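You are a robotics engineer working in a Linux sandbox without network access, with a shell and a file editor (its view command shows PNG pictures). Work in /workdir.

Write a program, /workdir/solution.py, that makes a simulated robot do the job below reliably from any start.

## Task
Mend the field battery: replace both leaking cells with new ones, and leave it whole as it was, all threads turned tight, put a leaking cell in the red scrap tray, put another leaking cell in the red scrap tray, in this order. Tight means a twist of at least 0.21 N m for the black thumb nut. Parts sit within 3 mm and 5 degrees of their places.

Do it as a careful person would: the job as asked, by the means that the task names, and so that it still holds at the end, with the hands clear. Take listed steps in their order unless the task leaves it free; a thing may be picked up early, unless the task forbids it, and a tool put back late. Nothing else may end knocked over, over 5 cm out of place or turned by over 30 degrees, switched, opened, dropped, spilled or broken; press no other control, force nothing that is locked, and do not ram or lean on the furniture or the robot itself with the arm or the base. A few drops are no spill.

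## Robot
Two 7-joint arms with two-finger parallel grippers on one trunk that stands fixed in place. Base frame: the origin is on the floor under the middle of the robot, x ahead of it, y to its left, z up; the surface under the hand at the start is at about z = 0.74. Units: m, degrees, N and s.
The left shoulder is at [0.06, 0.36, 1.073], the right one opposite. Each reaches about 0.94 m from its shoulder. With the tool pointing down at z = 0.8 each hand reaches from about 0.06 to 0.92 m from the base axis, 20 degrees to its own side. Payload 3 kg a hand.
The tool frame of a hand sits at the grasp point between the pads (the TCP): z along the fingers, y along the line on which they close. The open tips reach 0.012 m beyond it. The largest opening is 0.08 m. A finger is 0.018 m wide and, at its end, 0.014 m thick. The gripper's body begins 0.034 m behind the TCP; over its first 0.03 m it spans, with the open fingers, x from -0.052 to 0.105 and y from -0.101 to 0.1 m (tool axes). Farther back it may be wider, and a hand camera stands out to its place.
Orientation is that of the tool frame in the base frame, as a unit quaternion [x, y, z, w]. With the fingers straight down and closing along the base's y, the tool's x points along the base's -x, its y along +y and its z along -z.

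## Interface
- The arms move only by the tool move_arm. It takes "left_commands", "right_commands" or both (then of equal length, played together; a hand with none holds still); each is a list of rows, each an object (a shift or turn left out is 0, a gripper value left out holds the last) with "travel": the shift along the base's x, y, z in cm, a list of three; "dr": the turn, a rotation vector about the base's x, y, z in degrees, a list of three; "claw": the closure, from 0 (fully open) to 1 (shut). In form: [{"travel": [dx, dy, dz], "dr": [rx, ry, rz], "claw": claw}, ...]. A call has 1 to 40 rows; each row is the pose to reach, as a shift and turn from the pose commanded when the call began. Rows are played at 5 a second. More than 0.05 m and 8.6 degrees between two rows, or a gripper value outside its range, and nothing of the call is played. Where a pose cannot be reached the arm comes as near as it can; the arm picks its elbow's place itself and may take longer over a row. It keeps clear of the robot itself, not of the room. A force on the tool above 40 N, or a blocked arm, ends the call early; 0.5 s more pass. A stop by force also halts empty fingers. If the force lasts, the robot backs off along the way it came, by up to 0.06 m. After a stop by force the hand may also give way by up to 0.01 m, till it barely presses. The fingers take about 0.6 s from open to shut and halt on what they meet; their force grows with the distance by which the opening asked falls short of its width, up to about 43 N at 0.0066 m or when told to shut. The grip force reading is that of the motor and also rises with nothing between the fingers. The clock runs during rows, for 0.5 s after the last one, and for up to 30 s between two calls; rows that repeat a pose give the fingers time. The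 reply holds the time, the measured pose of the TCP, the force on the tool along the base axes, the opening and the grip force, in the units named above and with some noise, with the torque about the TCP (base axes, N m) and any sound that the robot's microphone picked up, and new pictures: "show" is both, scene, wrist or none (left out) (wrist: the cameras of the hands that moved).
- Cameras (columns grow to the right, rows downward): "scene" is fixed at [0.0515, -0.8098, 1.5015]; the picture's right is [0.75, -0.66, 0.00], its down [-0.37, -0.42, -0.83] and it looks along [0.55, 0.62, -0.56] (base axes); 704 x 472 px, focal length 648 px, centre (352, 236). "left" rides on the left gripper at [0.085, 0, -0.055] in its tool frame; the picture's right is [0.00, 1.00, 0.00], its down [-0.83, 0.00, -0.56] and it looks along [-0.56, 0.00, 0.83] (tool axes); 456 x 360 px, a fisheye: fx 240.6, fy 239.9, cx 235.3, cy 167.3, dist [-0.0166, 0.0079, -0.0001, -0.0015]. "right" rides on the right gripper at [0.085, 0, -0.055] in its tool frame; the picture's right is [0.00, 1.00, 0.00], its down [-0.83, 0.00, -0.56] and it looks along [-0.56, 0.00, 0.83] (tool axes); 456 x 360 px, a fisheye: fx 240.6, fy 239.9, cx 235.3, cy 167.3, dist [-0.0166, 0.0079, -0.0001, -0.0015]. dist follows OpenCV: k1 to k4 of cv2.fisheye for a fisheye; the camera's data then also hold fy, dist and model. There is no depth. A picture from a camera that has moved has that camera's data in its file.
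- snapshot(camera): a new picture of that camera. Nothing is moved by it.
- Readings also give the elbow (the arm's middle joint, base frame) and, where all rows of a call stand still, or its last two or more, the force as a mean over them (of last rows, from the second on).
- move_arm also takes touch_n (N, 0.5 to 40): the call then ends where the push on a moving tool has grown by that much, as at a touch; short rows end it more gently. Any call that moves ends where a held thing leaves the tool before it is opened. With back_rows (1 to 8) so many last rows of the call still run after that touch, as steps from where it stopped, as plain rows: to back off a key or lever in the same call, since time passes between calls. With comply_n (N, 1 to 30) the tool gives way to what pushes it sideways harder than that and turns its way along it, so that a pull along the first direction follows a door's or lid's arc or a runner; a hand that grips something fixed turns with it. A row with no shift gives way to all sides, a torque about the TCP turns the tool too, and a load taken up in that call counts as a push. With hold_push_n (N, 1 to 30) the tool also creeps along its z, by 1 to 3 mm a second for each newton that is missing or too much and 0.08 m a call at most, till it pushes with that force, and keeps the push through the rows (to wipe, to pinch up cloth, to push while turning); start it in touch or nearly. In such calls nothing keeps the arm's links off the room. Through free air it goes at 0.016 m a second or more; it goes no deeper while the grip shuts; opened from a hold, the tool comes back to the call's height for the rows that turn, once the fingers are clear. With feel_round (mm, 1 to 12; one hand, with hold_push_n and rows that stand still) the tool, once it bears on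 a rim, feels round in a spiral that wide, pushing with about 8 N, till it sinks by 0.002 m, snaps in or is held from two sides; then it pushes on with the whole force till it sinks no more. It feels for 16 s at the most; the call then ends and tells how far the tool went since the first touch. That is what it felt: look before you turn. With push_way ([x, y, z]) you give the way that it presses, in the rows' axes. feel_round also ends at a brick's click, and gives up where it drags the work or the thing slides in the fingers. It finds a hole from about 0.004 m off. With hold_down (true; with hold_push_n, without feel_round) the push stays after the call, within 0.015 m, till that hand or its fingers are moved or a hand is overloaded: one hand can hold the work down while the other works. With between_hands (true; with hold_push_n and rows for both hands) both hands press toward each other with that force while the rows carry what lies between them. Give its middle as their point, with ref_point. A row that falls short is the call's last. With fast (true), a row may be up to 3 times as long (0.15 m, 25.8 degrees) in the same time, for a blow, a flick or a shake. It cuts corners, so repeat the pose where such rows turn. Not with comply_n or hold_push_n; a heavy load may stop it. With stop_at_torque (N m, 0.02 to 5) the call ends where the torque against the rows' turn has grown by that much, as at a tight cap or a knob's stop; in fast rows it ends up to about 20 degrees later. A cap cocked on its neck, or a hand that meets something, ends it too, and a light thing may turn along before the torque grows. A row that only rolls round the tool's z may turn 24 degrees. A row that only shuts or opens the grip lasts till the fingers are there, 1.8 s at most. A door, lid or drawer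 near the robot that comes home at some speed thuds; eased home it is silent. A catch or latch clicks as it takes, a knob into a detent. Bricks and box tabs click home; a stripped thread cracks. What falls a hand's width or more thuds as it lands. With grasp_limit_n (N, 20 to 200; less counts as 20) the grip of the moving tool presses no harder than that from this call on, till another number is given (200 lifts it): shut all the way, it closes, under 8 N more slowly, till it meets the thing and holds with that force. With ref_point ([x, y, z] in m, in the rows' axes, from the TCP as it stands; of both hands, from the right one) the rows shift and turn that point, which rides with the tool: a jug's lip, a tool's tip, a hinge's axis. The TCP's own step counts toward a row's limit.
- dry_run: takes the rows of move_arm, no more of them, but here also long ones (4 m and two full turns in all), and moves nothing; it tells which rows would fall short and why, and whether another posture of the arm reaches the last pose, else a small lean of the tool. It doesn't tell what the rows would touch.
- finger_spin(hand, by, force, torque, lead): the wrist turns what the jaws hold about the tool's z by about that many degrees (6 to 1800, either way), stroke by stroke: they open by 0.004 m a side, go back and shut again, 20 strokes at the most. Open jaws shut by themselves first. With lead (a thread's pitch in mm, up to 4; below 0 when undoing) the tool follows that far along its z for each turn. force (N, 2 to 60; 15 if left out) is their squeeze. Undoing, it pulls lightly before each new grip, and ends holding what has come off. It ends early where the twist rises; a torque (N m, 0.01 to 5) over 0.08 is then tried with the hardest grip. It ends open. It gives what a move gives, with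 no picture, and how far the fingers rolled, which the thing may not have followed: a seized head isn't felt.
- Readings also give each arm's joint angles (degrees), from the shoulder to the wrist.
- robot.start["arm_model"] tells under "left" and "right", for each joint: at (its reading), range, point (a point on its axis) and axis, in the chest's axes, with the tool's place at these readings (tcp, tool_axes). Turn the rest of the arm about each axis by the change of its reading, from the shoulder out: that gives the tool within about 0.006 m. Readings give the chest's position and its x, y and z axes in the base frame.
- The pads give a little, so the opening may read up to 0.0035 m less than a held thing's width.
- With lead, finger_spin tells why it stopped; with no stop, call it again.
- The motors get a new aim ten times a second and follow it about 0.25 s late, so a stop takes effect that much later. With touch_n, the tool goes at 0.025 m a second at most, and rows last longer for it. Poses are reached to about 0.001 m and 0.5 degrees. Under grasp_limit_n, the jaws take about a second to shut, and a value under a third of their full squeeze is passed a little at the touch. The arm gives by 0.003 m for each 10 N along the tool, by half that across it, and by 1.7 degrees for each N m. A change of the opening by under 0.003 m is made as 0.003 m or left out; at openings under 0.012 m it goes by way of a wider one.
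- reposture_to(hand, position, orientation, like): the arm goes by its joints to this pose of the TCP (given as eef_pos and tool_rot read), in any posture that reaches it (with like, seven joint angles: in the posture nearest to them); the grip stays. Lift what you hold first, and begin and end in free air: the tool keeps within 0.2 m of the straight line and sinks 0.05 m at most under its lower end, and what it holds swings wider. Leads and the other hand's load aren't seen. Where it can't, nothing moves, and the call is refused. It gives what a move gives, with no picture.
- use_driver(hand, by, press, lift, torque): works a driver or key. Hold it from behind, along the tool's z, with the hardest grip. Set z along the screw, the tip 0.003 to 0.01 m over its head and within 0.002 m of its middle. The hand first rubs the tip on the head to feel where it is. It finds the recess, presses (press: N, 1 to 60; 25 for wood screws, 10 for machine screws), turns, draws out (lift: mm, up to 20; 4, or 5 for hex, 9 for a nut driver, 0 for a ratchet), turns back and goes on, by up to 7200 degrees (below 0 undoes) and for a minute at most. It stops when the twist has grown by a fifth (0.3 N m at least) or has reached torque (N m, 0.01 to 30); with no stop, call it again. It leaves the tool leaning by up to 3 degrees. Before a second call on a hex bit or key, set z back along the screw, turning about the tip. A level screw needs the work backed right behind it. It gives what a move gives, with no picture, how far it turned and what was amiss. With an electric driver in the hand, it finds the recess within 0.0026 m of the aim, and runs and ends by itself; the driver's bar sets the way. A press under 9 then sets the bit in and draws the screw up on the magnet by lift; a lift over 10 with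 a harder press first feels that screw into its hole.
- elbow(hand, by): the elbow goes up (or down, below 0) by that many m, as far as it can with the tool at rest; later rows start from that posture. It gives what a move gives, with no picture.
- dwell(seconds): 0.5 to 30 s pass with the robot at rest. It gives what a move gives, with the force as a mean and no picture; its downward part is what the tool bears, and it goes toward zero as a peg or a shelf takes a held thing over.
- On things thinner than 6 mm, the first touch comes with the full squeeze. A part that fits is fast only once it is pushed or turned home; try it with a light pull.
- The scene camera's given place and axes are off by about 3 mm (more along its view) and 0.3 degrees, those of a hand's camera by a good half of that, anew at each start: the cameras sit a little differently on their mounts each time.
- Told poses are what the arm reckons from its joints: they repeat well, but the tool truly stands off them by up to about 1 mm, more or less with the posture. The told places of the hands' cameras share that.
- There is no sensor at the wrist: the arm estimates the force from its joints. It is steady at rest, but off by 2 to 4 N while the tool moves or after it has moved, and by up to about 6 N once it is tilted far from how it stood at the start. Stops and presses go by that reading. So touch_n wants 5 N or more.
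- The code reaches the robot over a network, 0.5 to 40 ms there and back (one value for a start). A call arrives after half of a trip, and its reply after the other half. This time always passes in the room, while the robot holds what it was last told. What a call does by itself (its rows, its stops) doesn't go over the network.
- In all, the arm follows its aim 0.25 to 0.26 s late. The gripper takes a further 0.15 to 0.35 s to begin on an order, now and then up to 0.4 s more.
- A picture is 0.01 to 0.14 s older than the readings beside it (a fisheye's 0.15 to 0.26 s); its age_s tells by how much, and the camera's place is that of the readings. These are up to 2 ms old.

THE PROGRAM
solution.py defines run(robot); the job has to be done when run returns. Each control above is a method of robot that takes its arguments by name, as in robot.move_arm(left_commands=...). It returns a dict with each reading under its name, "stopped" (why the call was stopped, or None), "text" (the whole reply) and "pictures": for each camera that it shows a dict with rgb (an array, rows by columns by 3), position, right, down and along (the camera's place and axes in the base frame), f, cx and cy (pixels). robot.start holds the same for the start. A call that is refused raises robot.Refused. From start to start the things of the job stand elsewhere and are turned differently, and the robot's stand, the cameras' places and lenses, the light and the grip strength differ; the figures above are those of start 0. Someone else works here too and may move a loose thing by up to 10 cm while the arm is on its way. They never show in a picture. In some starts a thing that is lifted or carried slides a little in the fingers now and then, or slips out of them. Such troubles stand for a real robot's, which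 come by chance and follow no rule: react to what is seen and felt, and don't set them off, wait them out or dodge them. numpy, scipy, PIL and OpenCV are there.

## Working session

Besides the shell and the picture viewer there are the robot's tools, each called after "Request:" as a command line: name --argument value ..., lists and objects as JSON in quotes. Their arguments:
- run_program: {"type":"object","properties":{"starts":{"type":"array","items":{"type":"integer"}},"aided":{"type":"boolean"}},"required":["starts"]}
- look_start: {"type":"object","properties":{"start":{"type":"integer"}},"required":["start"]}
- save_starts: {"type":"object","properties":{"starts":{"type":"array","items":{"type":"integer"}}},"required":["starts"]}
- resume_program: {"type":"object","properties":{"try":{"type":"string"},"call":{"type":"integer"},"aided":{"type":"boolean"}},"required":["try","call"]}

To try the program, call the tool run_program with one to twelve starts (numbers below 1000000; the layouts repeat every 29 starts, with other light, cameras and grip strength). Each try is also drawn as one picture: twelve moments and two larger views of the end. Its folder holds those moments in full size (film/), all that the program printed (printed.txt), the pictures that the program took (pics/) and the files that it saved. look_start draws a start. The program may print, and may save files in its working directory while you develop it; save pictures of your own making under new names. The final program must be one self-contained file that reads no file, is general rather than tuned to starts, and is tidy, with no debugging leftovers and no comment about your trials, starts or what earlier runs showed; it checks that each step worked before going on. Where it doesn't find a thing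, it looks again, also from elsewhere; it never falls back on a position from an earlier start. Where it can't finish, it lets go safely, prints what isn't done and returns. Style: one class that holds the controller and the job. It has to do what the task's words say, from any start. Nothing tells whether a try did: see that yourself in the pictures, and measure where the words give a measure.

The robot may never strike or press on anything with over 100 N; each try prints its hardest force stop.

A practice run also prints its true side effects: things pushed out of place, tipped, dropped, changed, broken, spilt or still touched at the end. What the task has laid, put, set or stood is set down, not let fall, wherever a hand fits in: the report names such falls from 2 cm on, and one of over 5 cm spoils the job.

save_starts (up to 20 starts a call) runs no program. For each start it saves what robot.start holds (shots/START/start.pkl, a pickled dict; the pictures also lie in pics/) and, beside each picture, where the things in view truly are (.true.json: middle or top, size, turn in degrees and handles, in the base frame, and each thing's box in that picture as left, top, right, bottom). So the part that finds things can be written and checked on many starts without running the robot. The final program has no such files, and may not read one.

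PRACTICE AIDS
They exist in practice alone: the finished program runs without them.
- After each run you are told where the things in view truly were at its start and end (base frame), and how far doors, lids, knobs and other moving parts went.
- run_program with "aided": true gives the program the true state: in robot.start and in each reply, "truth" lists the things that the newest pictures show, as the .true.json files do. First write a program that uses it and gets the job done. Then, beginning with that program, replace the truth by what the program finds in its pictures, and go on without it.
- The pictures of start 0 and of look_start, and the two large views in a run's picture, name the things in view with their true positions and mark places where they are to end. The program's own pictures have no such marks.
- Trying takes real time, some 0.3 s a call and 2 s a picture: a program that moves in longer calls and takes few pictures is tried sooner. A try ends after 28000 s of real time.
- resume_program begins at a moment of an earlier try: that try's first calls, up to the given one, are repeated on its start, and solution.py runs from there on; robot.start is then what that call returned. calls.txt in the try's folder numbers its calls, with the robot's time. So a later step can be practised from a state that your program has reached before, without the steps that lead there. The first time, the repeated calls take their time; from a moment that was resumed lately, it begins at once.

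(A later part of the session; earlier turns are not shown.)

```bash
cd /workdir && cat src/b_vision.py
```

```text
class BatteryMender:
    """Controller and job. It keeps a model of the things on the bench and checks it against each picture."""

    def __init__(self, robot):
        self.robot, self.state = robot, robot.start
        self.mount = {hand: np.zeros(6) for hand in SIDES}    # error of each camera's told place
        self.bench_hue = {}
        self.bare = np.zeros(GRID.shape[:2], bool)
        self.things = []        # all that has been found
        self.battery = []       # the holder, then the parts now seated on it
        self.hand = None        # the hand at work; the other one waits at its side
        self.held = None
        self.grip = None        # how the held thing sits in the fingers
        self.shunned = []       # spots where setting a thing down went wrong

    # ------------------------------------------------------------------ geometry

    @staticmethod
    def yawed(degrees):
        return Rotation.from_euler("z", degrees, degrees=True).as_matrix()

    @staticmethod
    def thing(kind, pos, rot=LEVEL, solids=None):
        """seat is a part's place along the battery, way_up the sign of its z there (0: either will do).
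        A thing is astray from a fall till it is gripped, and perched if it has landed on or against something.
        """
        return SimpleNamespace(identity=object(), kind=kind, solids=solids or SOLIDS[kind],
                               pos=np.array(pos, float), rot=np.array(rot),
                               seat=None, way_up=int(kind in ("nut", "link")), astray=False, perched=False)

    @staticmethod
    def round_from_above(thing):
        return thing.solids[0][2] == thing.solids[0][4] and abs(thing.rot[2, 2]) > .98

    @staticmethod
    def outline(solid, step):
        """Points round a solid's cross-section, and their outward normals."""
        x, y, a, b, r = solid[:5]
        points, normals = [], []
        count = max(3, round(r * np.pi / 2 / step))
        for k, (sx, sy) in enumerate(((1, 1), (-1, 1), (-1, -1), (1, -1))):
            corner = np.array([x + sx * (a - r), y + sy * (b - r)])
            angle = (k + (np.arange(count) + .5) / count) * np.pi / 2
            out = np.c_[np.cos(angle), np.sin(angle)]
            points += list(corner + r * out)
            normals += list(out)
            side = np.array([-np.sin(k * np.pi / 2), np.cos(k * np.pi / 2)])
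            length = 2 * ((b if k % 2 else a) - r)
            for along in np.arange(step / 2, length, step):
                points.append(corner + r * side + along * np.array([-side[1], side[0]]))
                normals.append(side)
        return np.array(points), np.array(normals)

    def edges(self, thing, eye, step):
        """Points on the lines that a thing shows to an eye, and the lines' directions."""
        seen_from = (eye - thing.pos) @ thing.rot
        points, ways = [], []

        def ring(solid, z):
            xy, out = self.outline(solid, step)
            points.extend(np.c_[xy, np.full(len(xy), z)])
            ways.extend(np.c_[-out[:, 1], out[:, 0], np.zeros(len(xy))])

        for solid in thing.solids:
            ring(solid, solid[5])
            ring(solid, solid[6])
            xy, out = self.outline(solid, min(step, solid[4] / 8) if solid[2] == solid[4] else step)
            facing = ((seen_from[:2] - xy) * out).sum(1) > 0
            for i in np.flatnonzero(facing != np.roll(facing, 1)):
                for z in np.arange(solid[5] + step / 2, solid[6], step):
                    points.append(np.r_[(xy[i] + xy[i - 1]) / 2, z])
                    ways.append(UP)
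        for x, z, r, side in MARKS.get(thing.kind, ()):
            if (seen_from[2] - z) * side > 0:
                ring((x, 0, r, r, r), z)
        return np.array(points) @ thing.rot.T + thing.pos, np.array(ways) @ thing.rot.T

    def surface(self, thing, step):
        """Points all over a thing, their outward normals and the colour classes due there."""
        points, normals = [], []
        for solid in thing.solids:
            x, y, a, b, r, bottom, top = solid
            xy, out = self.outline(solid, step)
            levels = int(np.ceil((top - bottom) / step))
            for z in bottom + (np.arange(levels) + .5) / levels * (top - bottom):
                points.append(np.c_[xy, np.full(len(xy), z)])
                normals.append(np.c_[out, np.zeros(len(xy))])
            face = np.mgrid[-a + step / 4:a:step, -b + step / 4:b:step].reshape(2, -1).T
            face -= face.mean(0)
            face = face[np.linalg.norm(np.maximum(np.abs(face) - (a - r, b - r), 0), axis=1) <= r] + (x, y)
            for z, side in ((bottom, -1), (top, 1)):
                points.append(np.c_[face, np.full(len(face), z)])
                normals.append(np.tile(side * UP, (len(face), 1)))
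        points, normals = np.concatenate(points), np.concatenate(normals)
        paint = np.full(len(points), PAINT[thing.kind])
        if thing.kind == "new cell":
            paint[points[:, 2] > BAND] = WARM
            paint[normals[:, 2] != 0] = GREY | DARK | WARM
        elif thing.kind in ("leaking cell", "nut", "bar"):
            paint[normals[:, 2] != 0] |= GREY | DARK | WARM
        return points @ thing.rot.T + thing.pos, normals @ thing.rot.T, paint

    @staticmethod
    def hidden(points, eye, things, inset):
        """Which points have a solid of these things between them and the eye."""
        angle = np.arange(16) * np.pi / 8
        planes = np.r_[np.c_[np.cos(angle), np.sin(angle), np.zeros(16)], [UP, -UP]]
        covered, rays = np.zeros(len(points), bool), points - eye
        lengths = np.linalg.norm(rays, axis=1)
        for thing in things:
            size = max(np.linalg.norm([abs(x) + a, abs(y) + b, max(-bottom, top)])
                       for x, y, a, b, _, bottom, top in thing.solids) + 2 * abs(inset)
            offset = thing.pos - eye
            nearest = np.clip(rays @ offset / lengths, 0, None)
            near = np.flatnonzero(offset @ offset - nearest ** 2 < size ** 2)
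            start = (points[near] - thing.pos) @ thing.rot @ planes.T
            rate = -offset @ thing.rot @ planes.T - start
            rate[np.abs(rate) < 1e-9] = 1e-9
            for x, y, a, b, r, bottom, top in thing.solids:
                reach = planes[:16, :2] @ (x, y) + np.abs(planes[:16, :2]) @ (a - r, b - r) + r * .98
                crossing = (np.r_[reach, top, -bottom] - inset - start) / rate
                enters = np.where(rate < 0, crossing, 0).max(1)
                leaves = np.where(rate > 0, crossing, 1).min(1)
                covered[near] |= enters < leaves
        return covered

    def gripper(self, tcp, tool, opening):
        """The fingers and the body as its own camera sees them."""
        half = opening / 2
        solids = [(-.01, 0, .05, .11, 0, -.06, -.036)]
        for side in (-1, 1):
            solids += [(0, side * (half + .0085), .0105, .0095, 0, -.014, .013),
                       (0, side * (half + .018), .0115, .013, 0, -.022, -.002),
                       (0, side * (half + .028), .0125, .016, 0, -.04, -.014)]
        return self.thing("gripper", tcp, tool, solids)

    # ------------------------------------------------------------------ pictures

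    def make_view(self, picture, hand, tcp, tool, opening):
        light = np.log(cv2.GaussianBlur(picture["rgb"].astype(np.float32), (0, 0), .7) + 12)
        view = SimpleNamespace(hand=hand, told=picture, tool=tool, light=light,
                               gripper=self.gripper(tcp, tool, opening))
        self.aim(view)
        view.colours = self.classify(view)
        return view

    def classify(self, view):
        """Each pixel's colour classes, judged against the bench's colour in the same picture."""
        if view.hand in self.bench_hue:
            seen = view.light[:2 * len(view.light) // 3:5, ::5].reshape(-1, 3)
            hue = self.bench_hue[view.hand]
        else:
            spots = GRID[(np.abs(GRID[..., :2] - (.55, 0)) < (.2, .55)).all(-1)]
            seen = self.sample(view.light, self.project(view, spots[self.in_sight(view, spots, [])]))
            hue = np.median(seen[:, (0, 2)] - seen[:, 1:2], 0)
        hues = seen[:, (0, 2)] - seen[:, 1:2]
        for _ in range(3):
            apart = np.linalg.norm(hues - hue, axis=1)
            alike = apart <= max(.07, np.percentile(apart, 2))
            hue = hues[alike].mean(0)
        self.bench_hue.setdefault(view.hand, hue)
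        bench = np.median(seen[alike, 1]) + np.array([hue[0], 0, hue[1]])
        light = cv2.GaussianBlur(view.light, (0, 0), .8) - bench
        red, blue = light[..., 0] - light[..., 1], light[..., 2] - light[..., 1]
        bare = np.hypot(red, blue) < .085
        grey = ~bare & (np.hypot(red - .16, blue + .16) < .14)
        yellow = (red > .15) & (blue < -.5) & (-blue > 2.2 * red - .1)
        crimson = (red > .6) & (-blue < .45 * red + .05)
        warm = (red > .25) & (blue < -.2) & ~yellow & ~crimson
        dark = (light.mean(-1) < -.3) & grey | (light.mean(-1) < -.9) & (np.hypot(red, blue) < .3)
        return (BARE * bare + BLUE * ((blue > .11) & (red < .12)) + GREY * grey + DARK * dark
                + WARM * warm + YELLOW * yellow + RED * crimson).astype(np.uint8)

    def colours_at(self, view, points):
        rows, columns = view.colours.shape
        pixels = np.rint(self.project(view, points)).astype(int)
        return view.colours[pixels[..., 1].clip(0, rows - 1), pixels[..., 0].clip(0, columns - 1)]

    def aim(self, view):
        """Sets a view's camera pose: the told one, corrected by the measured mount error."""
        shift, turn = self.mount[view.hand][:3], self.mount[view.hand][3:]
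        axes = np.array([view.told[name] for name in ("right", "down", "along")])
        view.eye = view.told["position"] + view.tool @ shift
        view.axes = Rotation.from_rotvec(view.tool @ turn).apply(axes)

    @staticmethod
    def project(view, points):
        lens = view.told
        x, y, z = np.moveaxis((points - view.eye) @ view.axes.T, -1, 0)
        radius = np.hypot(x, y) + 1e-12
        angle = np.arctan2(radius, z)
        bent = np.polyval(np.r_[lens["dist"][::-1], 1], np.minimum(angle, 1.3) ** 2) * angle / radius
        return np.stack([lens["cx"] - .5 + lens["f"] * bent * x, lens["cy"] - .5 + lens["fy"] * bent * y], -1)

    def in_sight(self, view, points, things, inset=0.0004):
        pixels = self.project(view, points)
        rows, columns = view.light.shape[:2]
        inside = (pixels > 4).all(1) & (pixels < (columns - 5, rows - 5)).all(1)
        inside &= np.hypot(*(pixels - (view.told["cx"], view.told["cy"])).T) < 1.03 * view.told["f"]
        inside[inside] = ~self.hidden(points[inside], view.eye, [view.gripper] + things, inset)
        return inside

    @staticmethod
    def sample(image, pixels):
        flat = pixels.reshape(-1, pixels.shape[-2], 2).astype(np.float32)
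        values = cv2.remap(image, flat[..., 0], flat[..., 1], cv2.INTER_LINEAR,
                           borderMode=cv2.BORDER_REPLICATE)
        return values.reshape(pixels.shape[:-1] + image.shape[2:])

    # ------------------------------------------------------------------ fitting shapes to edges

    def traces(self, view, group, others):
        """The group's visible edge points in a view, with their pixels and normals in the picture."""
        step = max(.0015, np.linalg.norm(group[0].pos - view.eye) / 60)
        points, ways = map(np.concatenate, zip(*(self.edges(t, view.eye, step) for t in group)))
        keep = self.in_sight(view, points, group + others)
        points, ways = points[keep], ways[keep]
        pixels = self.project(view, points)
        way = self.project(view, points + 1e-4 * ways) - pixels
        normals = way[:, ::-1] * (1, -1) / (np.linalg.norm(way, axis=1, keepdims=True) + 1e-12)
        return points, pixels, normals

    def contrast(self, view, pixels, normals, offsets):
        """How sharply the colour changes across each edge point, at offsets along its normal."""
        along = normals[:, ::-1] * (1, -1)
        spots = pixels[:, None] + offsets[None, :, None] * normals[:, None]
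        change = sum(self.sample(view.light, spots + (k * along + normals * .8)[:, None])
                     - self.sample(view.light, spots + (k * along - normals * .8)[:, None])
                     for k in (-1.5, 0, 1.5)) / 3
        grey = change.mean(-1, keepdims=True)
        return np.sqrt(grey[..., 0] ** 2 + 2 * ((change - grey) ** 2).sum(-1))

    def nearest_edges(self, view, pixels, normals, reach):
        """For each edge point, the offset to the picture's edge that suits it best, and its weight."""
        offsets = np.arange(-reach - 1, reach + 1.01, .5)
        sharp = self.contrast(view, pixels, normals, offsets)
        peak = (sharp[:, 1:-1] >= sharp[:, :-2]) & (sharp[:, 1:-1] > sharp[:, 2:])
        merit = peak * np.sqrt(sharp[:, 1:-1]) * np.exp(-.5 * (offsets[1:-1] / (.7 * reach)) ** 2)
        best, index = merit.argmax(1) + 1, np.arange(len(pixels))
        before, at, after = (sharp[index, best + k] for k in (-1, 0, 1))
        offset = offsets[best] + .25 * np.clip((before - after) / (before - 2 * at + after - 1e-9), -1, 1)
        return offset, np.clip((at - .03) / .12, 0, 1) * (merit.max(1) > 0)

    def refine(self, views, group, others, slack, axes=LEVEL, mount=False,
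               reaches=(7, 5, 4, 3, 2.5, 2, 2)):
        """Moves a rigid group of things onto the edges in the views.

        slack is how far it may be off: along the given axes (m) and about them (degrees).
        With mount, the camera's own place on the hand is fitted too.
        Returns the share of its visible edges that the pictures bear out.
        """
        spread = np.r_[slack[:3], np.radians(slack[3:]),
                       np.array([.002, .002, .002, .004, .004, .004]) * mount]
        total = np.zeros(12)
        for reach in reaches:
            rows, gaps, weights = [], [], []
            for view in views:
                points, pixels, normals = self.traces(view, group, others)
                if len(points) < 8:
                    continue
                gap, weight = self.nearest_edges(view, pixels, normals, reach)
                slope = np.stack([((self.project(view, points + 1e-5 * e) - pixels) * normals).sum(1) / 1e-5
                                  for e in np.eye(3)], 1)
                rows.append(np.c_[slope @ axes, np.cross(points - group[0].pos, slope) @ axes,
                                  -slope @ view.tool, -np.cross(points - view.eye, slope) @ view.tool])
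                gaps.append(gap)
                weights.append(weight)
            if not rows:
                return 0.0
            rows, gaps, weights = np.concatenate(rows) * spread, np.concatenate(gaps), np.concatenate(weights)
            move = np.zeros(12)
            for scale in (reach, reach / 2, reach / 3):
                trust = weights / (1 + ((gaps - rows @ move) / scale) ** 2) ** 2 / 4
                move = np.linalg.solve(rows.T * trust @ rows + np.eye(12), rows.T * trust @ gaps - total)
            total += move
            move *= spread
            turn = Rotation.from_rotvec(axes @ move[3:6]).as_matrix()
            self.put(group, group[0].pos + axes @ move[:3], turn @ group[0].rot)
            if mount:
                self.mount[views[0].hand] += move[6:]
                for view in views:
                    self.aim(view)
        return float(np.mean((np.abs(gaps) < 1.3) * np.minimum(1, 2 * weights)))

    @staticmethod
    def put(group, pos, rot):
        """Gives the first thing of a group this pose; the others go along with it."""
        pivot, turn = group[0].pos, rot @ np.linalg.inv(group[0].rot)
        for thing in group:
            thing.pos, thing.rot = pos + turn @ (thing.pos - pivot), turn @ thing.rot

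    # ------------------------------------------------------------------ finding things by colour

    def likeness(self, views, group, others, shifts=np.zeros((1, 3))):
        """For each shift of a group, the share of its visible surface that has the right colour."""
        size = max(solid[2] for solid in group[0].solids)
        points, normals, paint = map(np.concatenate, zip(*(
            self.surface(thing, np.clip(size / 5, .005, .012)) for thing in group)))
        hits, total = np.zeros(len(shifts)), 0.0
        for view in views:
            rays = view.eye - points
            area = (rays * normals).sum(1) / np.linalg.norm(rays, axis=1)
            index = np.flatnonzero(area > .2)
            index = index[::1 + len(index) // 250]
            index = index[self.in_sight(view, points[index], group + others)]
            colours = self.colours_at(view, points[index] + shifts[:, None])
            hits += (colours & paint[index] > 0) @ area[index]
            total += area[index].sum()
        return hits / max(total, 8)

    def blobs(self, views, colour, height, others, within):
        """Middles of the patches of a colour at a height over the bench, the largest first."""
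        points = GRID[within] + height * UP
        painted, bare = np.zeros((2,) + within.shape, bool)
        for view in views:
            beyond = self.behind(view, points)
            colours = self.colours_at(view, points)
            painted[within] |= self.in_sight(view, beyond, others, inset=-.003) & (colours & colour > 0)
            bare[within] |= self.in_sight(view, points, []) & (colours & BARE > 0)
        patches = painted & ~bare
        labels, count = ndimage.label(ndimage.binary_dilation(patches, iterations=1 + 2 * (colour == YELLOW)))
        found = [GRID[(labels == k + 1) & patches] for k in range(count)]
        return [patch.mean(0) for patch in sorted(found, key=len, reverse=True) if len(patch) > 2]

    def resting_guesses(self, views, group, others, within):
        """Likely poses of a group that rests on the bench, the best first."""
        lead = group[0]
        colour, height = (YELLOW, .07) if lead.kind == "holder" else (PAINT[lead.kind], RESTS[lead.kind][0][1])
        span = .06 if lead.kind in ("holder", "bar") else .025
        shifts = np.mgrid[-6:7, -6:7, 0:1].reshape(3, -1).T * span / 6
        guesses = []
        for middle in self.blobs(views, colour, height, others, within)[:6]:
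            near = self.nearest_views(views, middle)
            for rest, rise, headings in RESTS[lead.kind]:
                tried = []
                for heading in headings:
                    self.put(group, middle + rise * UP, self.yawed(heading) @ rest)
                    shares = self.likeness(near, group, others, shifts)
                    best = shifts[shares > shares.max() - .02].mean(0)
                    tried.append((shares.max(), lead.pos + best, lead.rot))
                guesses.append(max(tried, key=lambda guess: guess[0]))
        return [guess[1:] for guess in sorted(guesses, key=lambda guess: -guess[0])[:7]]

    def evidence(self, view, points, others):
        """For points in space, what a view holds for and against each colour class being there.

        Gives whether it says anything, the classes it shows, and those of them that no other thing explains.
        """
        colours, told = self.colours_at(view, points), self.in_sight(view, points, [])
        new, index = colours.copy(), np.flatnonzero(told & (colours != BARE))
        beyond = self.behind(view, points[index])
        known = ndimage.binary_erosion(self.bare, iterations=2)[self.cell(beyond)]
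        for other in others:
            covers = self.hidden(beyond, view.eye, [other], -.001)
            new[index[covers]] &= ~np.uint8(PAINT[other.kind])
            told[index[covers]] &= ~self.hidden(points[index[covers]], view.eye, [other], .001)
            known |= covers
        told[index] &= known
        return told, colours, new

    def perched_guesses(self, views, thing, others, middle):
        """Likely poses of a thing that may lie anyhow near a place, found by a random search on its colours."""
        size, step = thing.solids[0][2], .005
        corner = np.array([*(middle[:2] - size - .1), BENCH])
        shape = (np.array([2 * size + .2, 2 * size + .2, .14]) // step).astype(int)
        voxels = corner + step * np.indices(shape).reshape(3, -1).T
        evidence = [self.evidence(view, voxels, others) for view in views]
        points, normals, paint = self.surface(self.thing(thing.kind, (0, 0, 0)), np.sqrt(size) / 20)

        def worth(index, due):
            return [told[index] * (1.6 * (colours[index] & due > 0) + .4 * (new[index] & due > 0) - 1)
                    for told, colours, new in evidence]

        def merits(pos, rot):
            cells = np.rint((pos[:, None] + points @ rot.transpose(0, 2, 1) - corner) / step).astype(int)
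            outside = ((cells < 0) | (cells >= shape)).any(-1)
            gain, total = 0, 0
            for view, values in zip(views, worth(np.ravel_multi_index(cells.T, shape, mode="clip").T, paint)):
                rays = (view.eye - pos) / np.linalg.norm(view.eye - pos, axis=1, keepdims=True)
                area = np.maximum(np.einsum("pi,pij->pj", rays, rot) @ normals.T, 0)
                gain, total = gain + (area * np.where(outside, -1, values)).sum(1), total + area.sum(1)
            return gain / total

        def jolts(count, spread):
            return chance.normal(size=(count, 3)) * spread * chance.random((count, 1))

        chance, leverage = np.random.default_rng(0), np.array([1, *[min(1, .03 / size)] * 2])
        votes = ndimage.gaussian_filter(sum(worth(slice(None), PAINT[thing.kind])).reshape(shape), 1.2)
        odds = np.maximum(votes, .01).ravel() ** 4
        pos = voxels[chance.choice(len(voxels), 5000, p=odds / odds.sum())]
        rot = thing.rot @ Rotation.from_rotvec(jolts(5000, 3 * leverage)).as_matrix()
        climbers = []
        for start in np.argsort(-merits(pos, rot))[:16]:
            best = merits(pos[[start]], rot[[start]])[0], pos[start], rot[start]
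            for spread in np.geomspace(.8, .06, 12):
                at = best[1] + jolts(70, spread * np.array([size / 2 + .008, .015, .015])) @ best[2].T
                turned = best[2] @ Rotation.from_rotvec(jolts(70, spread * leverage)).as_matrix()
                best = max(best, *zip(merits(at, turned), at, turned), key=lambda guess: guess[0])
            climbers.append(best)
        return [guess[1:] for guess in sorted(climbers, key=lambda guess: -guess[0])[:8] if guess[0] > .25]

    @staticmethod
    def behind(view, points):
        """Where the lines of sight through these points meet the bench."""
        return view.eye + (points - view.eye) * (BENCH - view.eye[2]) / (points[:, 2:] - view.eye[2])

    @staticmethod
    def nearest_views(views, pos):
        return sorted(views, key=lambda view: np.linalg.norm(view.eye - pos))[:5]

    def search(self, views, group, within, to_beat=LEAST_PROOF, near=None):
        """Looks for a group on the bench and, if need be, perched near a place.

        Moves it to where it is and tells whether it was found.
        """
        lead = group[0]
        others = [thing for thing in self.things if thing not in group]
        checked = [(to_beat, lead.pos, lead.rot, lead.perched)]

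        def check(guesses, perched):
            lead.perched = perched
            for pos, rot in guesses:
                self.put(group, pos, rot)
                proof = self.proof(self.nearest_views(views, pos), group, self.slack(lead, .006, 8))
                if perched or within[self.cell(lead.pos)]:
                    checked.append((proof - .08 * perched, lead.pos, lead.rot, perched))
            return max(checked, key=lambda guess: guess[0])

        best = check(self.resting_guesses(views, group, others, within), False)
        if near is not None and best[0] < .7:
            best = check(self.perched_guesses(self.nearest_views(views, near), lead, others, near), True)
        proof, pos, rot, lead.perched = best
        self.put(group, pos, rot)
        return proof > to_beat

    @staticmethod
    def cell(points):
        """The index of points in the bench's map."""
        return tuple(np.rint((points[..., :2] - GRID[0, 0, :2]) / GRID_STEP).astype(int)
                     .clip(0, np.array(GRID.shape[:2]) - 1).T)

    def proof(self, views, group, slack, axes=LEVEL):
        """Fits a group to the views and tells how well both its edges and its colours agree."""
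        others = [thing for thing in self.things if thing not in group]
        lead = group[0]
        if self.may_be_socketed(lead):
            socket = [(0, 0, .03, .03, .03, 0, .031)]
            others.append(self.thing("socket", (*lead.pos[:2], BENCH), solids=socket))
        return self.refine(views, group, others, slack, axes) * self.likeness(views, group, others)[0]

    def may_be_socketed(self, thing):
        """A standing spare may be in the wooden block, which raises it and hides its foot."""
        return (thing.kind == "new cell" and abs(thing.rot[2, 2]) > .9 and not thing.perched
                and thing is not self.held and thing not in self.battery)

    def slack(self, thing, shift, turn):
        """How far a thing that rests on something may be off."""
        if thing.perched:
            return np.repeat([shift, turn], 3)
        return np.array([shift, shift, .004 * self.may_be_socketed(thing), 0, 0,
                         turn * (not self.round_from_above(thing))])

    def map_bench(self, views):
        """Marks where the views show bare bench."""
        points = GRID.reshape(-1, 3)
        for view in views:
            bare = self.in_sight(view, points, []) & (self.colours_at(view, points) & BARE > 0)
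            self.bare |= ndimage.binary_opening(bare.reshape(self.bare.shape), iterations=2)
```

```bash
cd /workdir && cat src/c_motion.py
```

```text
    # ------------------------------------------------------------------ moving the hand at work

    def pose(self):
        return (np.array(self.state[self.hand + "_eef_pos"]),
                Rotation.from_quat(self.state[self.hand + "_tool_rot"]).as_matrix())

    def angles(self):
        """The tool's yaw, pitch and roll from straight down; the wrist joint tells the yaw's full turns."""
        angles = Rotation.from_matrix(self.pose()[1] @ TOOL_DOWN).as_euler("ZYX", degrees=True)
        wrist = SIDES[self.hand] * (self.state[self.hand + "_joint angles"][6] - 20)
        angles[0] += 360 * round((wrist - angles[0]) / 360)
        return angles

    @staticmethod
    def tool(angles):
        return Rotation.from_euler("ZYX", angles, degrees=True).as_matrix() @ TOOL_DOWN

    def width(self):
        return self.state[self.hand + "_grip_width"]

    def torque(self):
        return self.state[self.hand + "_ft_torque"][2]

    def ask(self, control, **arguments):
        try:
            return getattr(self.robot, control)(**arguments)
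        except self.robot.Refused as refusal:
            raise RuntimeError(f"{control} was refused: {refusal}") from None

    def receive(self, reply):
        """Takes in a reply, and notices if the held thing has gone."""
        self.state = reply
        if self.held:
            thing, (tcp, tool) = self.held, self.pose()
            thing.pos, thing.rot = tcp + tool @ self.grip.pos, tool @ self.grip.rot
            if self.width() < self.grip.width - .008 or "held thing" in (reply["stopped"] or ""):
                self.held, thing.astray = None, True
                raise RuntimeError(f"the {thing.kind} slipped out of the fingers")

    def play(self, rows, **options):
        self.receive(self.ask("move_arm", **{self.hand + "_commands": rows}, **options))
        return self.state["stopped"]

    def rows(self, shift, swing, count):
        """Even steps that shift the tool and change its angles, also by more than half a turn."""
        start, tool = self.angles(), self.pose()[1]
        rows, turn = [], np.zeros(3)
        for share in np.arange(1, count + 1) / count:
            short = Rotation.from_matrix(self.tool(start + swing * share) @ tool.T).as_rotvec(degrees=True)
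            long = short * (1 - 360 / max(np.linalg.norm(short), 1))
            turn = min(short, long, key=lambda way: np.linalg.norm(way - turn))
            rows.append({"travel": (100 * shift * share).tolist(), "dr": turn.tolist()})
        return rows

    def go(self, pos, angles=None, touch=None, pace=.005):
        """Moves the tool to a pose. With touch (N) it goes by pace a row, and tells whether it met something."""
        shift, swing = pos - self.pose()[0], np.zeros(3) if angles is None else angles - self.angles()
        count = int(max(np.linalg.norm(shift) / (pace if touch else .04), np.linalg.norm(swing) / 8)) + 1
        if count >= MOST_ROWS:
            return self.go(pos - shift / 2, self.angles() + swing / 2, touch, pace) or self.go(pos, angles, touch, pace)
        rows = self.rows(shift, swing, count)
        if touch:
            return bool(self.play(rows, touch_n=touch))
        if self.play(rows + rows[-1:]):
            raise RuntimeError(f"the {self.hand} arm was stopped: {self.state['stopped']}")
        return False

    def lift(self, height, **options):
        return self.go(self.pose()[0] + height * UP, **options)

    def twist(self, degrees, rise=0.0):
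        """Rolls the downward tool about its own axis, anticlockwise seen from above."""
        count = int(abs(degrees) / 22) + 1
        rows = [{"travel": [0, 0, 100 * rise * k / count], "dr": [0, 0, degrees * k / count]}
                for k in range(1, count + 1)]
        if self.play(rows):
            raise RuntimeError(f"the {self.hand} wrist was stopped: {self.state['stopped']}")

    def open_to(self, opening):
        self.held = None
        self.play([{"claw": float(np.clip(1 - opening / OPEN, 0, 1))}])

    def shut(self, force=FULL_GRIP):
        self.play([{"claw": 1.0}], grasp_limit_n=force)

    def passing_height(self, pitch=0):
        """The TCP's height at which the hand and what it holds pass over everything on the way to a pitch."""
        points = GRIPPER_CORNERS
        if self.held:
            points = np.r_[points, self.grip.points]
        return SAFE_HEIGHT + self.depth(points, np.linspace(self.angles()[1], pitch, 9)).max()

    def rise(self, pitch=0):
        lack = self.passing_height(pitch) - self.pose()[0][2]
        if lack > .002:
            self.lift(lack)

    def travel(self, pos, angles):
        """Goes over everything to above a place, no lower than it is."""
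        self.rise(angles[1])
        self.go(np.array([pos[0], pos[1], max(pos[2], self.passing_height(angles[1]))]), np.array(angles, float))

    def can_reach(self, pos, angles):
        """Whether the arm can travel to above a pose and go down to it."""
        tcp = self.pose()[0]
        above = np.array([pos[0], pos[1], self.passing_height(angles[1])])
        rows = self.rows(above - tcp, angles - self.angles(), 12)
        rows.append({**rows[-1], "travel": (100 * (pos - tcp)).tolist()})
        return "fall short" not in self.ask("dry_run", **{self.hand + "_commands": rows})["text"]

    def retire(self):
        self.travel((.38, SIDES[self.hand] * .48, 1.02), (0, 0, 0))

    def use(self, hand):
        if self.hand not in (None, hand):
            self.retire()
        self.hand = hand

    def look(self):
        picture = self.ask("snapshot", camera=self.hand)["pictures"][self.hand]
        return self.make_view(picture, self.hand, *self.pose(), self.width())

    # ------------------------------------------------------------------ choosing hands, grasps and places

    @staticmethod
    def stretch(hand, pos):
        return np.linalg.norm(pos[..., :2] - SHOULDER * (1, SIDES[hand]), axis=-1)

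    def nearest_hand(self, *places):
        return min(SIDES, key=lambda hand: max(self.stretch(hand, place) for place in places))

    @staticmethod
    def heading(direction):
        return np.degrees(np.arctan2(direction[1], direction[0]))

    def yaws(self, heading=0.0, period=15, span=STROKE):
        """The yaws within a span of the wrist that lie a whole number of periods from a heading."""
        yaws = heading % period + np.arange(-360, 360, period)
        return yaws[np.abs(yaws - WRIST_MIDDLE[self.hand]) <= span / 2]

    def across_battery(self):
        """The yaw at which the fingers close across the battery, the camera on the hand's own side."""
        return self.yaws(self.heading(self.battery[0].rot[:, 0]), 180, 180)[0]

    def bench_top(self, gaps=14):
        """The bench as mapped, with the gaps filled that things standing on it leave."""
        return ndimage.binary_closing(np.pad(self.bare, 20), iterations=gaps)[20:-20, 20:-20]

    def obstacles(self, but):
        """Points on the known things, and on a slope over what else keeps the bench from being seen."""
        depth = ndimage.distance_transform_edt(~self.bare) * GRID_STEP
        enclosed, behind = self.bench_top(), GRID[..., 0] > self.battery[0].pos[0] + .1
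        height = np.minimum(1.4 * depth, np.where(enclosed, .033, .3))
        unknown = (GRID + height[..., None] * UP)[(depth > .015) & (depth < .2) & (enclosed | behind)]
        return np.concatenate([unknown] + [self.surface(thing, .006)[0] for thing in self.things if thing is not but])

    def clearance(self, obstacles, tcp, angles, opening):
        """The least gap between the obstacles and the hand at a pose."""
        points = (obstacles[np.linalg.norm(obstacles[:, :2] - tcp[:2], axis=1) < .25] - tcp) @ self.tool(angles)
        points[:, 1] = np.abs(points[:, 1])
        half = opening / 2
        boxes = np.array([[(-.054, -1, -1), (.054, .102, -.035)],
                          [(0, -1, -1), (.106, .045, -.037)],
                          [(-.013, half + .004, -1), (.013, half + .042, -.008)],
                          [(-.01, half, -1), (.01, half + .016, .012)]])
        gaps = np.maximum(boxes[:, None, 0] - points, points - boxes[:, None, 1]).max(-1)
        return gaps.min(initial=1.0)

    @staticmethod
    def depth(points, pitches):
        """How far points of the tool frame reach below the TCP at each pitch."""
        angle = np.radians(pitches)
        return (np.outer(points[:, 2], np.cos(angle)) - np.outer(points[:, 0], np.sin(angle))).max(0)

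    def grip_on(self, thing, points, tcp, tool, width):
        """How a thing with these surface points sits in a hand, and how that hand best sets it down.

        pitch brings it as nearly the right way up as the gripper's bulk allows; tilt is what is left.
        """
        grip = SimpleNamespace(pos=(thing.pos - tcp) @ tool, rot=tool.T @ thing.rot, width=width,
                               points=(points - tcp) @ tool)
        pitches = np.arange(-45, 62, .25)
        upright = -self.depth(grip.rot[None, :, 2], pitches)
        tilts = np.degrees(np.arccos(np.clip(upright * thing.way_up if thing.way_up else abs(upright), -1, 1)))
        blocked = self.depth(GRIPPER_CORNERS[:2], pitches) > self.depth(grip.points, pitches)
        best = np.argmin(tilts + .02 * abs(pitches) + 360 * blocked)
        grip.pitch, grip.tilt = pitches[best], tilts[best]
        grip.ready = abs(grip.pitch) < 10 and grip.tilt < 6
        return grip

    def pinches(self, thing):
        """The ways to pinch a thing as it lies: (point, yaws, width)."""
        part, axis = PARTS[thing.kind], thing.rot[:, 2]
        top = thing.pos + part.grasp * axis * np.sign(axis[2])
        if thing in self.battery and thing.kind != "nut":
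            return [(top, [self.across_battery()], part.width)]
        if self.round_from_above(thing):
            return [(top, self.yaws(), part.width)]
        if thing.kind in ("link", "bar") and abs(thing.rot[2, 1]) < .7:
            return [(top, self.yaws(self.heading(thing.rot[:, 0]), 180), part.width)]
        return [(thing.pos + along * axis + .002 * UP, self.yaws(self.heading(axis) + turn, 180, 350), width)
                for along, turn, width in part.lying]

    def choose_grasp(self, thing):
        """The best grasp within reach: one with room for the hand that lets the thing be carried upright."""
        obstacles, points, now = self.obstacles(thing), self.surface(thing, .006)[0], self.angles()[0]
        obstacles = obstacles[np.linalg.norm(obstacles - thing.pos, axis=1) < .25]
        choices = []
        for pitch in sorted(range(-40, 50, 5), key=abs):
            for point, yaws, width in self.pinches(thing):
                for yaw, (higher, spare) in product(yaws, ((0, .024), (0, .012), (.004, .024))):
                    tcp, angles, opening = point + higher * UP, np.array([yaw, pitch, 0]), min(width + spare, OPEN)
                    if tcp[2] - self.depth(GRIPPER_CORNERS, pitch)[0] < BENCH:
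                        continue
                    gap = self.clearance(obstacles, tcp, angles, opening)
                    grip = self.grip_on(thing, points, tcp, self.tool(angles), width)
                    merit = (min(gap, .025) + 20 * min(gap, .002) + .02 * grip.ready - 1e-3 * max(grip.tilt, 4)
                             - 3e-5 * abs(yaw - now) - 4e-5 * abs(yaw - WRIST_MIDDLE[self.hand])
                             - 1e-4 * (abs(pitch) + abs(grip.pitch)) - .004 * (spare < .02) - 2 * higher)
                    choices.append(SimpleNamespace(merit=merit, tcp=tcp, angles=angles, opening=opening,
                                                   width=width, easy=grip.ready and gap > .004))
            if thing in self.battery or any(choice.easy for choice in choices):
                break
        tried = set()
        for choice in sorted(choices, key=lambda choice: -choice.merit):
            way = choice.angles[0], choice.angles[1] // 20
            if way not in tried and len(tried) < 16 and self.can_reach(choice.tcp, choice.angles):
                return choice
            tried.add(way)
        raise RuntimeError(f"the {thing.kind} is out of reach")

    def carrying_pose(self, pos, yaw):
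        """The tool's place and angles that hold the held thing at a place, as upright as can be."""
        angles = np.array([yaw, self.grip.pitch, 0])
        return pos - self.tool(angles) @ self.grip.pos, angles

    def landing_pose(self, spot, yaw):
        """The same for the held thing just touching a level surface at a spot."""
        tcp, angles = self.carrying_pose(spot, yaw)
        tcp[2] = spot[2] + self.depth(self.grip.points, angles[1])[0]
        return tcp, angles

    def landing_yaw(self, spot, yaws, obstacles, room):
        """Of these yaws, the handiest at which the hand has room to set its load down at a spot, if any."""
        now, choices = self.angles()[0], []
        for yaw in yaws:
            gap = self.clearance(obstacles, *self.landing_pose(spot, yaw), self.grip.width + .024)
            if gap > room:
                choices.append((3e-5 * abs(yaw - now) + 4e-5 * abs(yaw - WRIST_MIDDLE[self.hand]) - min(gap, .025), yaw))
        return next((yaw for _, yaw in sorted(choices) if self.can_reach(*self.landing_pose(spot, yaw))), None)

    def parking_spot(self, goal):
        """The nearest bare place for the held thing that leaves room to take every loose thing again."""
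        thing = self.held
        room = ndimage.distance_transform_edt(self.bare) * GRID_STEP
        inland = ndimage.distance_transform_edt(self.bench_top()) * GRID_STEP
        obstacles, holder = self.obstacles(thing), self.battery[0]
        others = cKDTree(np.concatenate([self.surface(t, .01)[0] for t in self.things if t is not thing]
                                        + self.shunned)[:, :2])
        footprint = (self.surface(thing, .02)[0] - thing.pos)[:, :2]
        low = [t for t in self.things if t.kind in ("nut", "link", "bar") and t not in self.battery + [thing]]
        spots = GRID[::2, ::2][self.bare[::2, ::2]]
        spots = spots[np.maximum(self.stretch(self.hand, spots), self.stretch(self.nearest_hand(goal), spots)) < .72]
        way = np.linalg.norm((spots - thing.pos)[:, :2], axis=1) + np.linalg.norm((spots - goal)[:, :2], axis=1)
        spots = spots[np.argsort(way + .3 * (spots[:, 0] > holder.pos[0] - .08))]
        tall = "cell" in thing.kind
        yaws = [self.angles()[0]] if thing.kind in ("link", "bar") and self.grip.ready else self.yaws(period=45)
        for ease in (1, .75, .5):
            for spot in spots:
                rim = spot[:2] + footprint
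                cells = self.cell(rim)
                if (room[cells].min() < .03 * ease or inland[cells].min() < .09 * ease
                        or others.query(rim)[0].min() < (.07 if tall else .045) * ease
                        or tall and any(np.linalg.norm((t.pos - spot)[:2]) < .12 + .03 * ease for t in low)):
                    continue
                yaw = self.landing_yaw(spot, yaws, obstacles, .02 * ease)
                if yaw is not None:
                    return spot, yaw
        raise RuntimeError(f"there is no room to put the {thing.kind} down")
```

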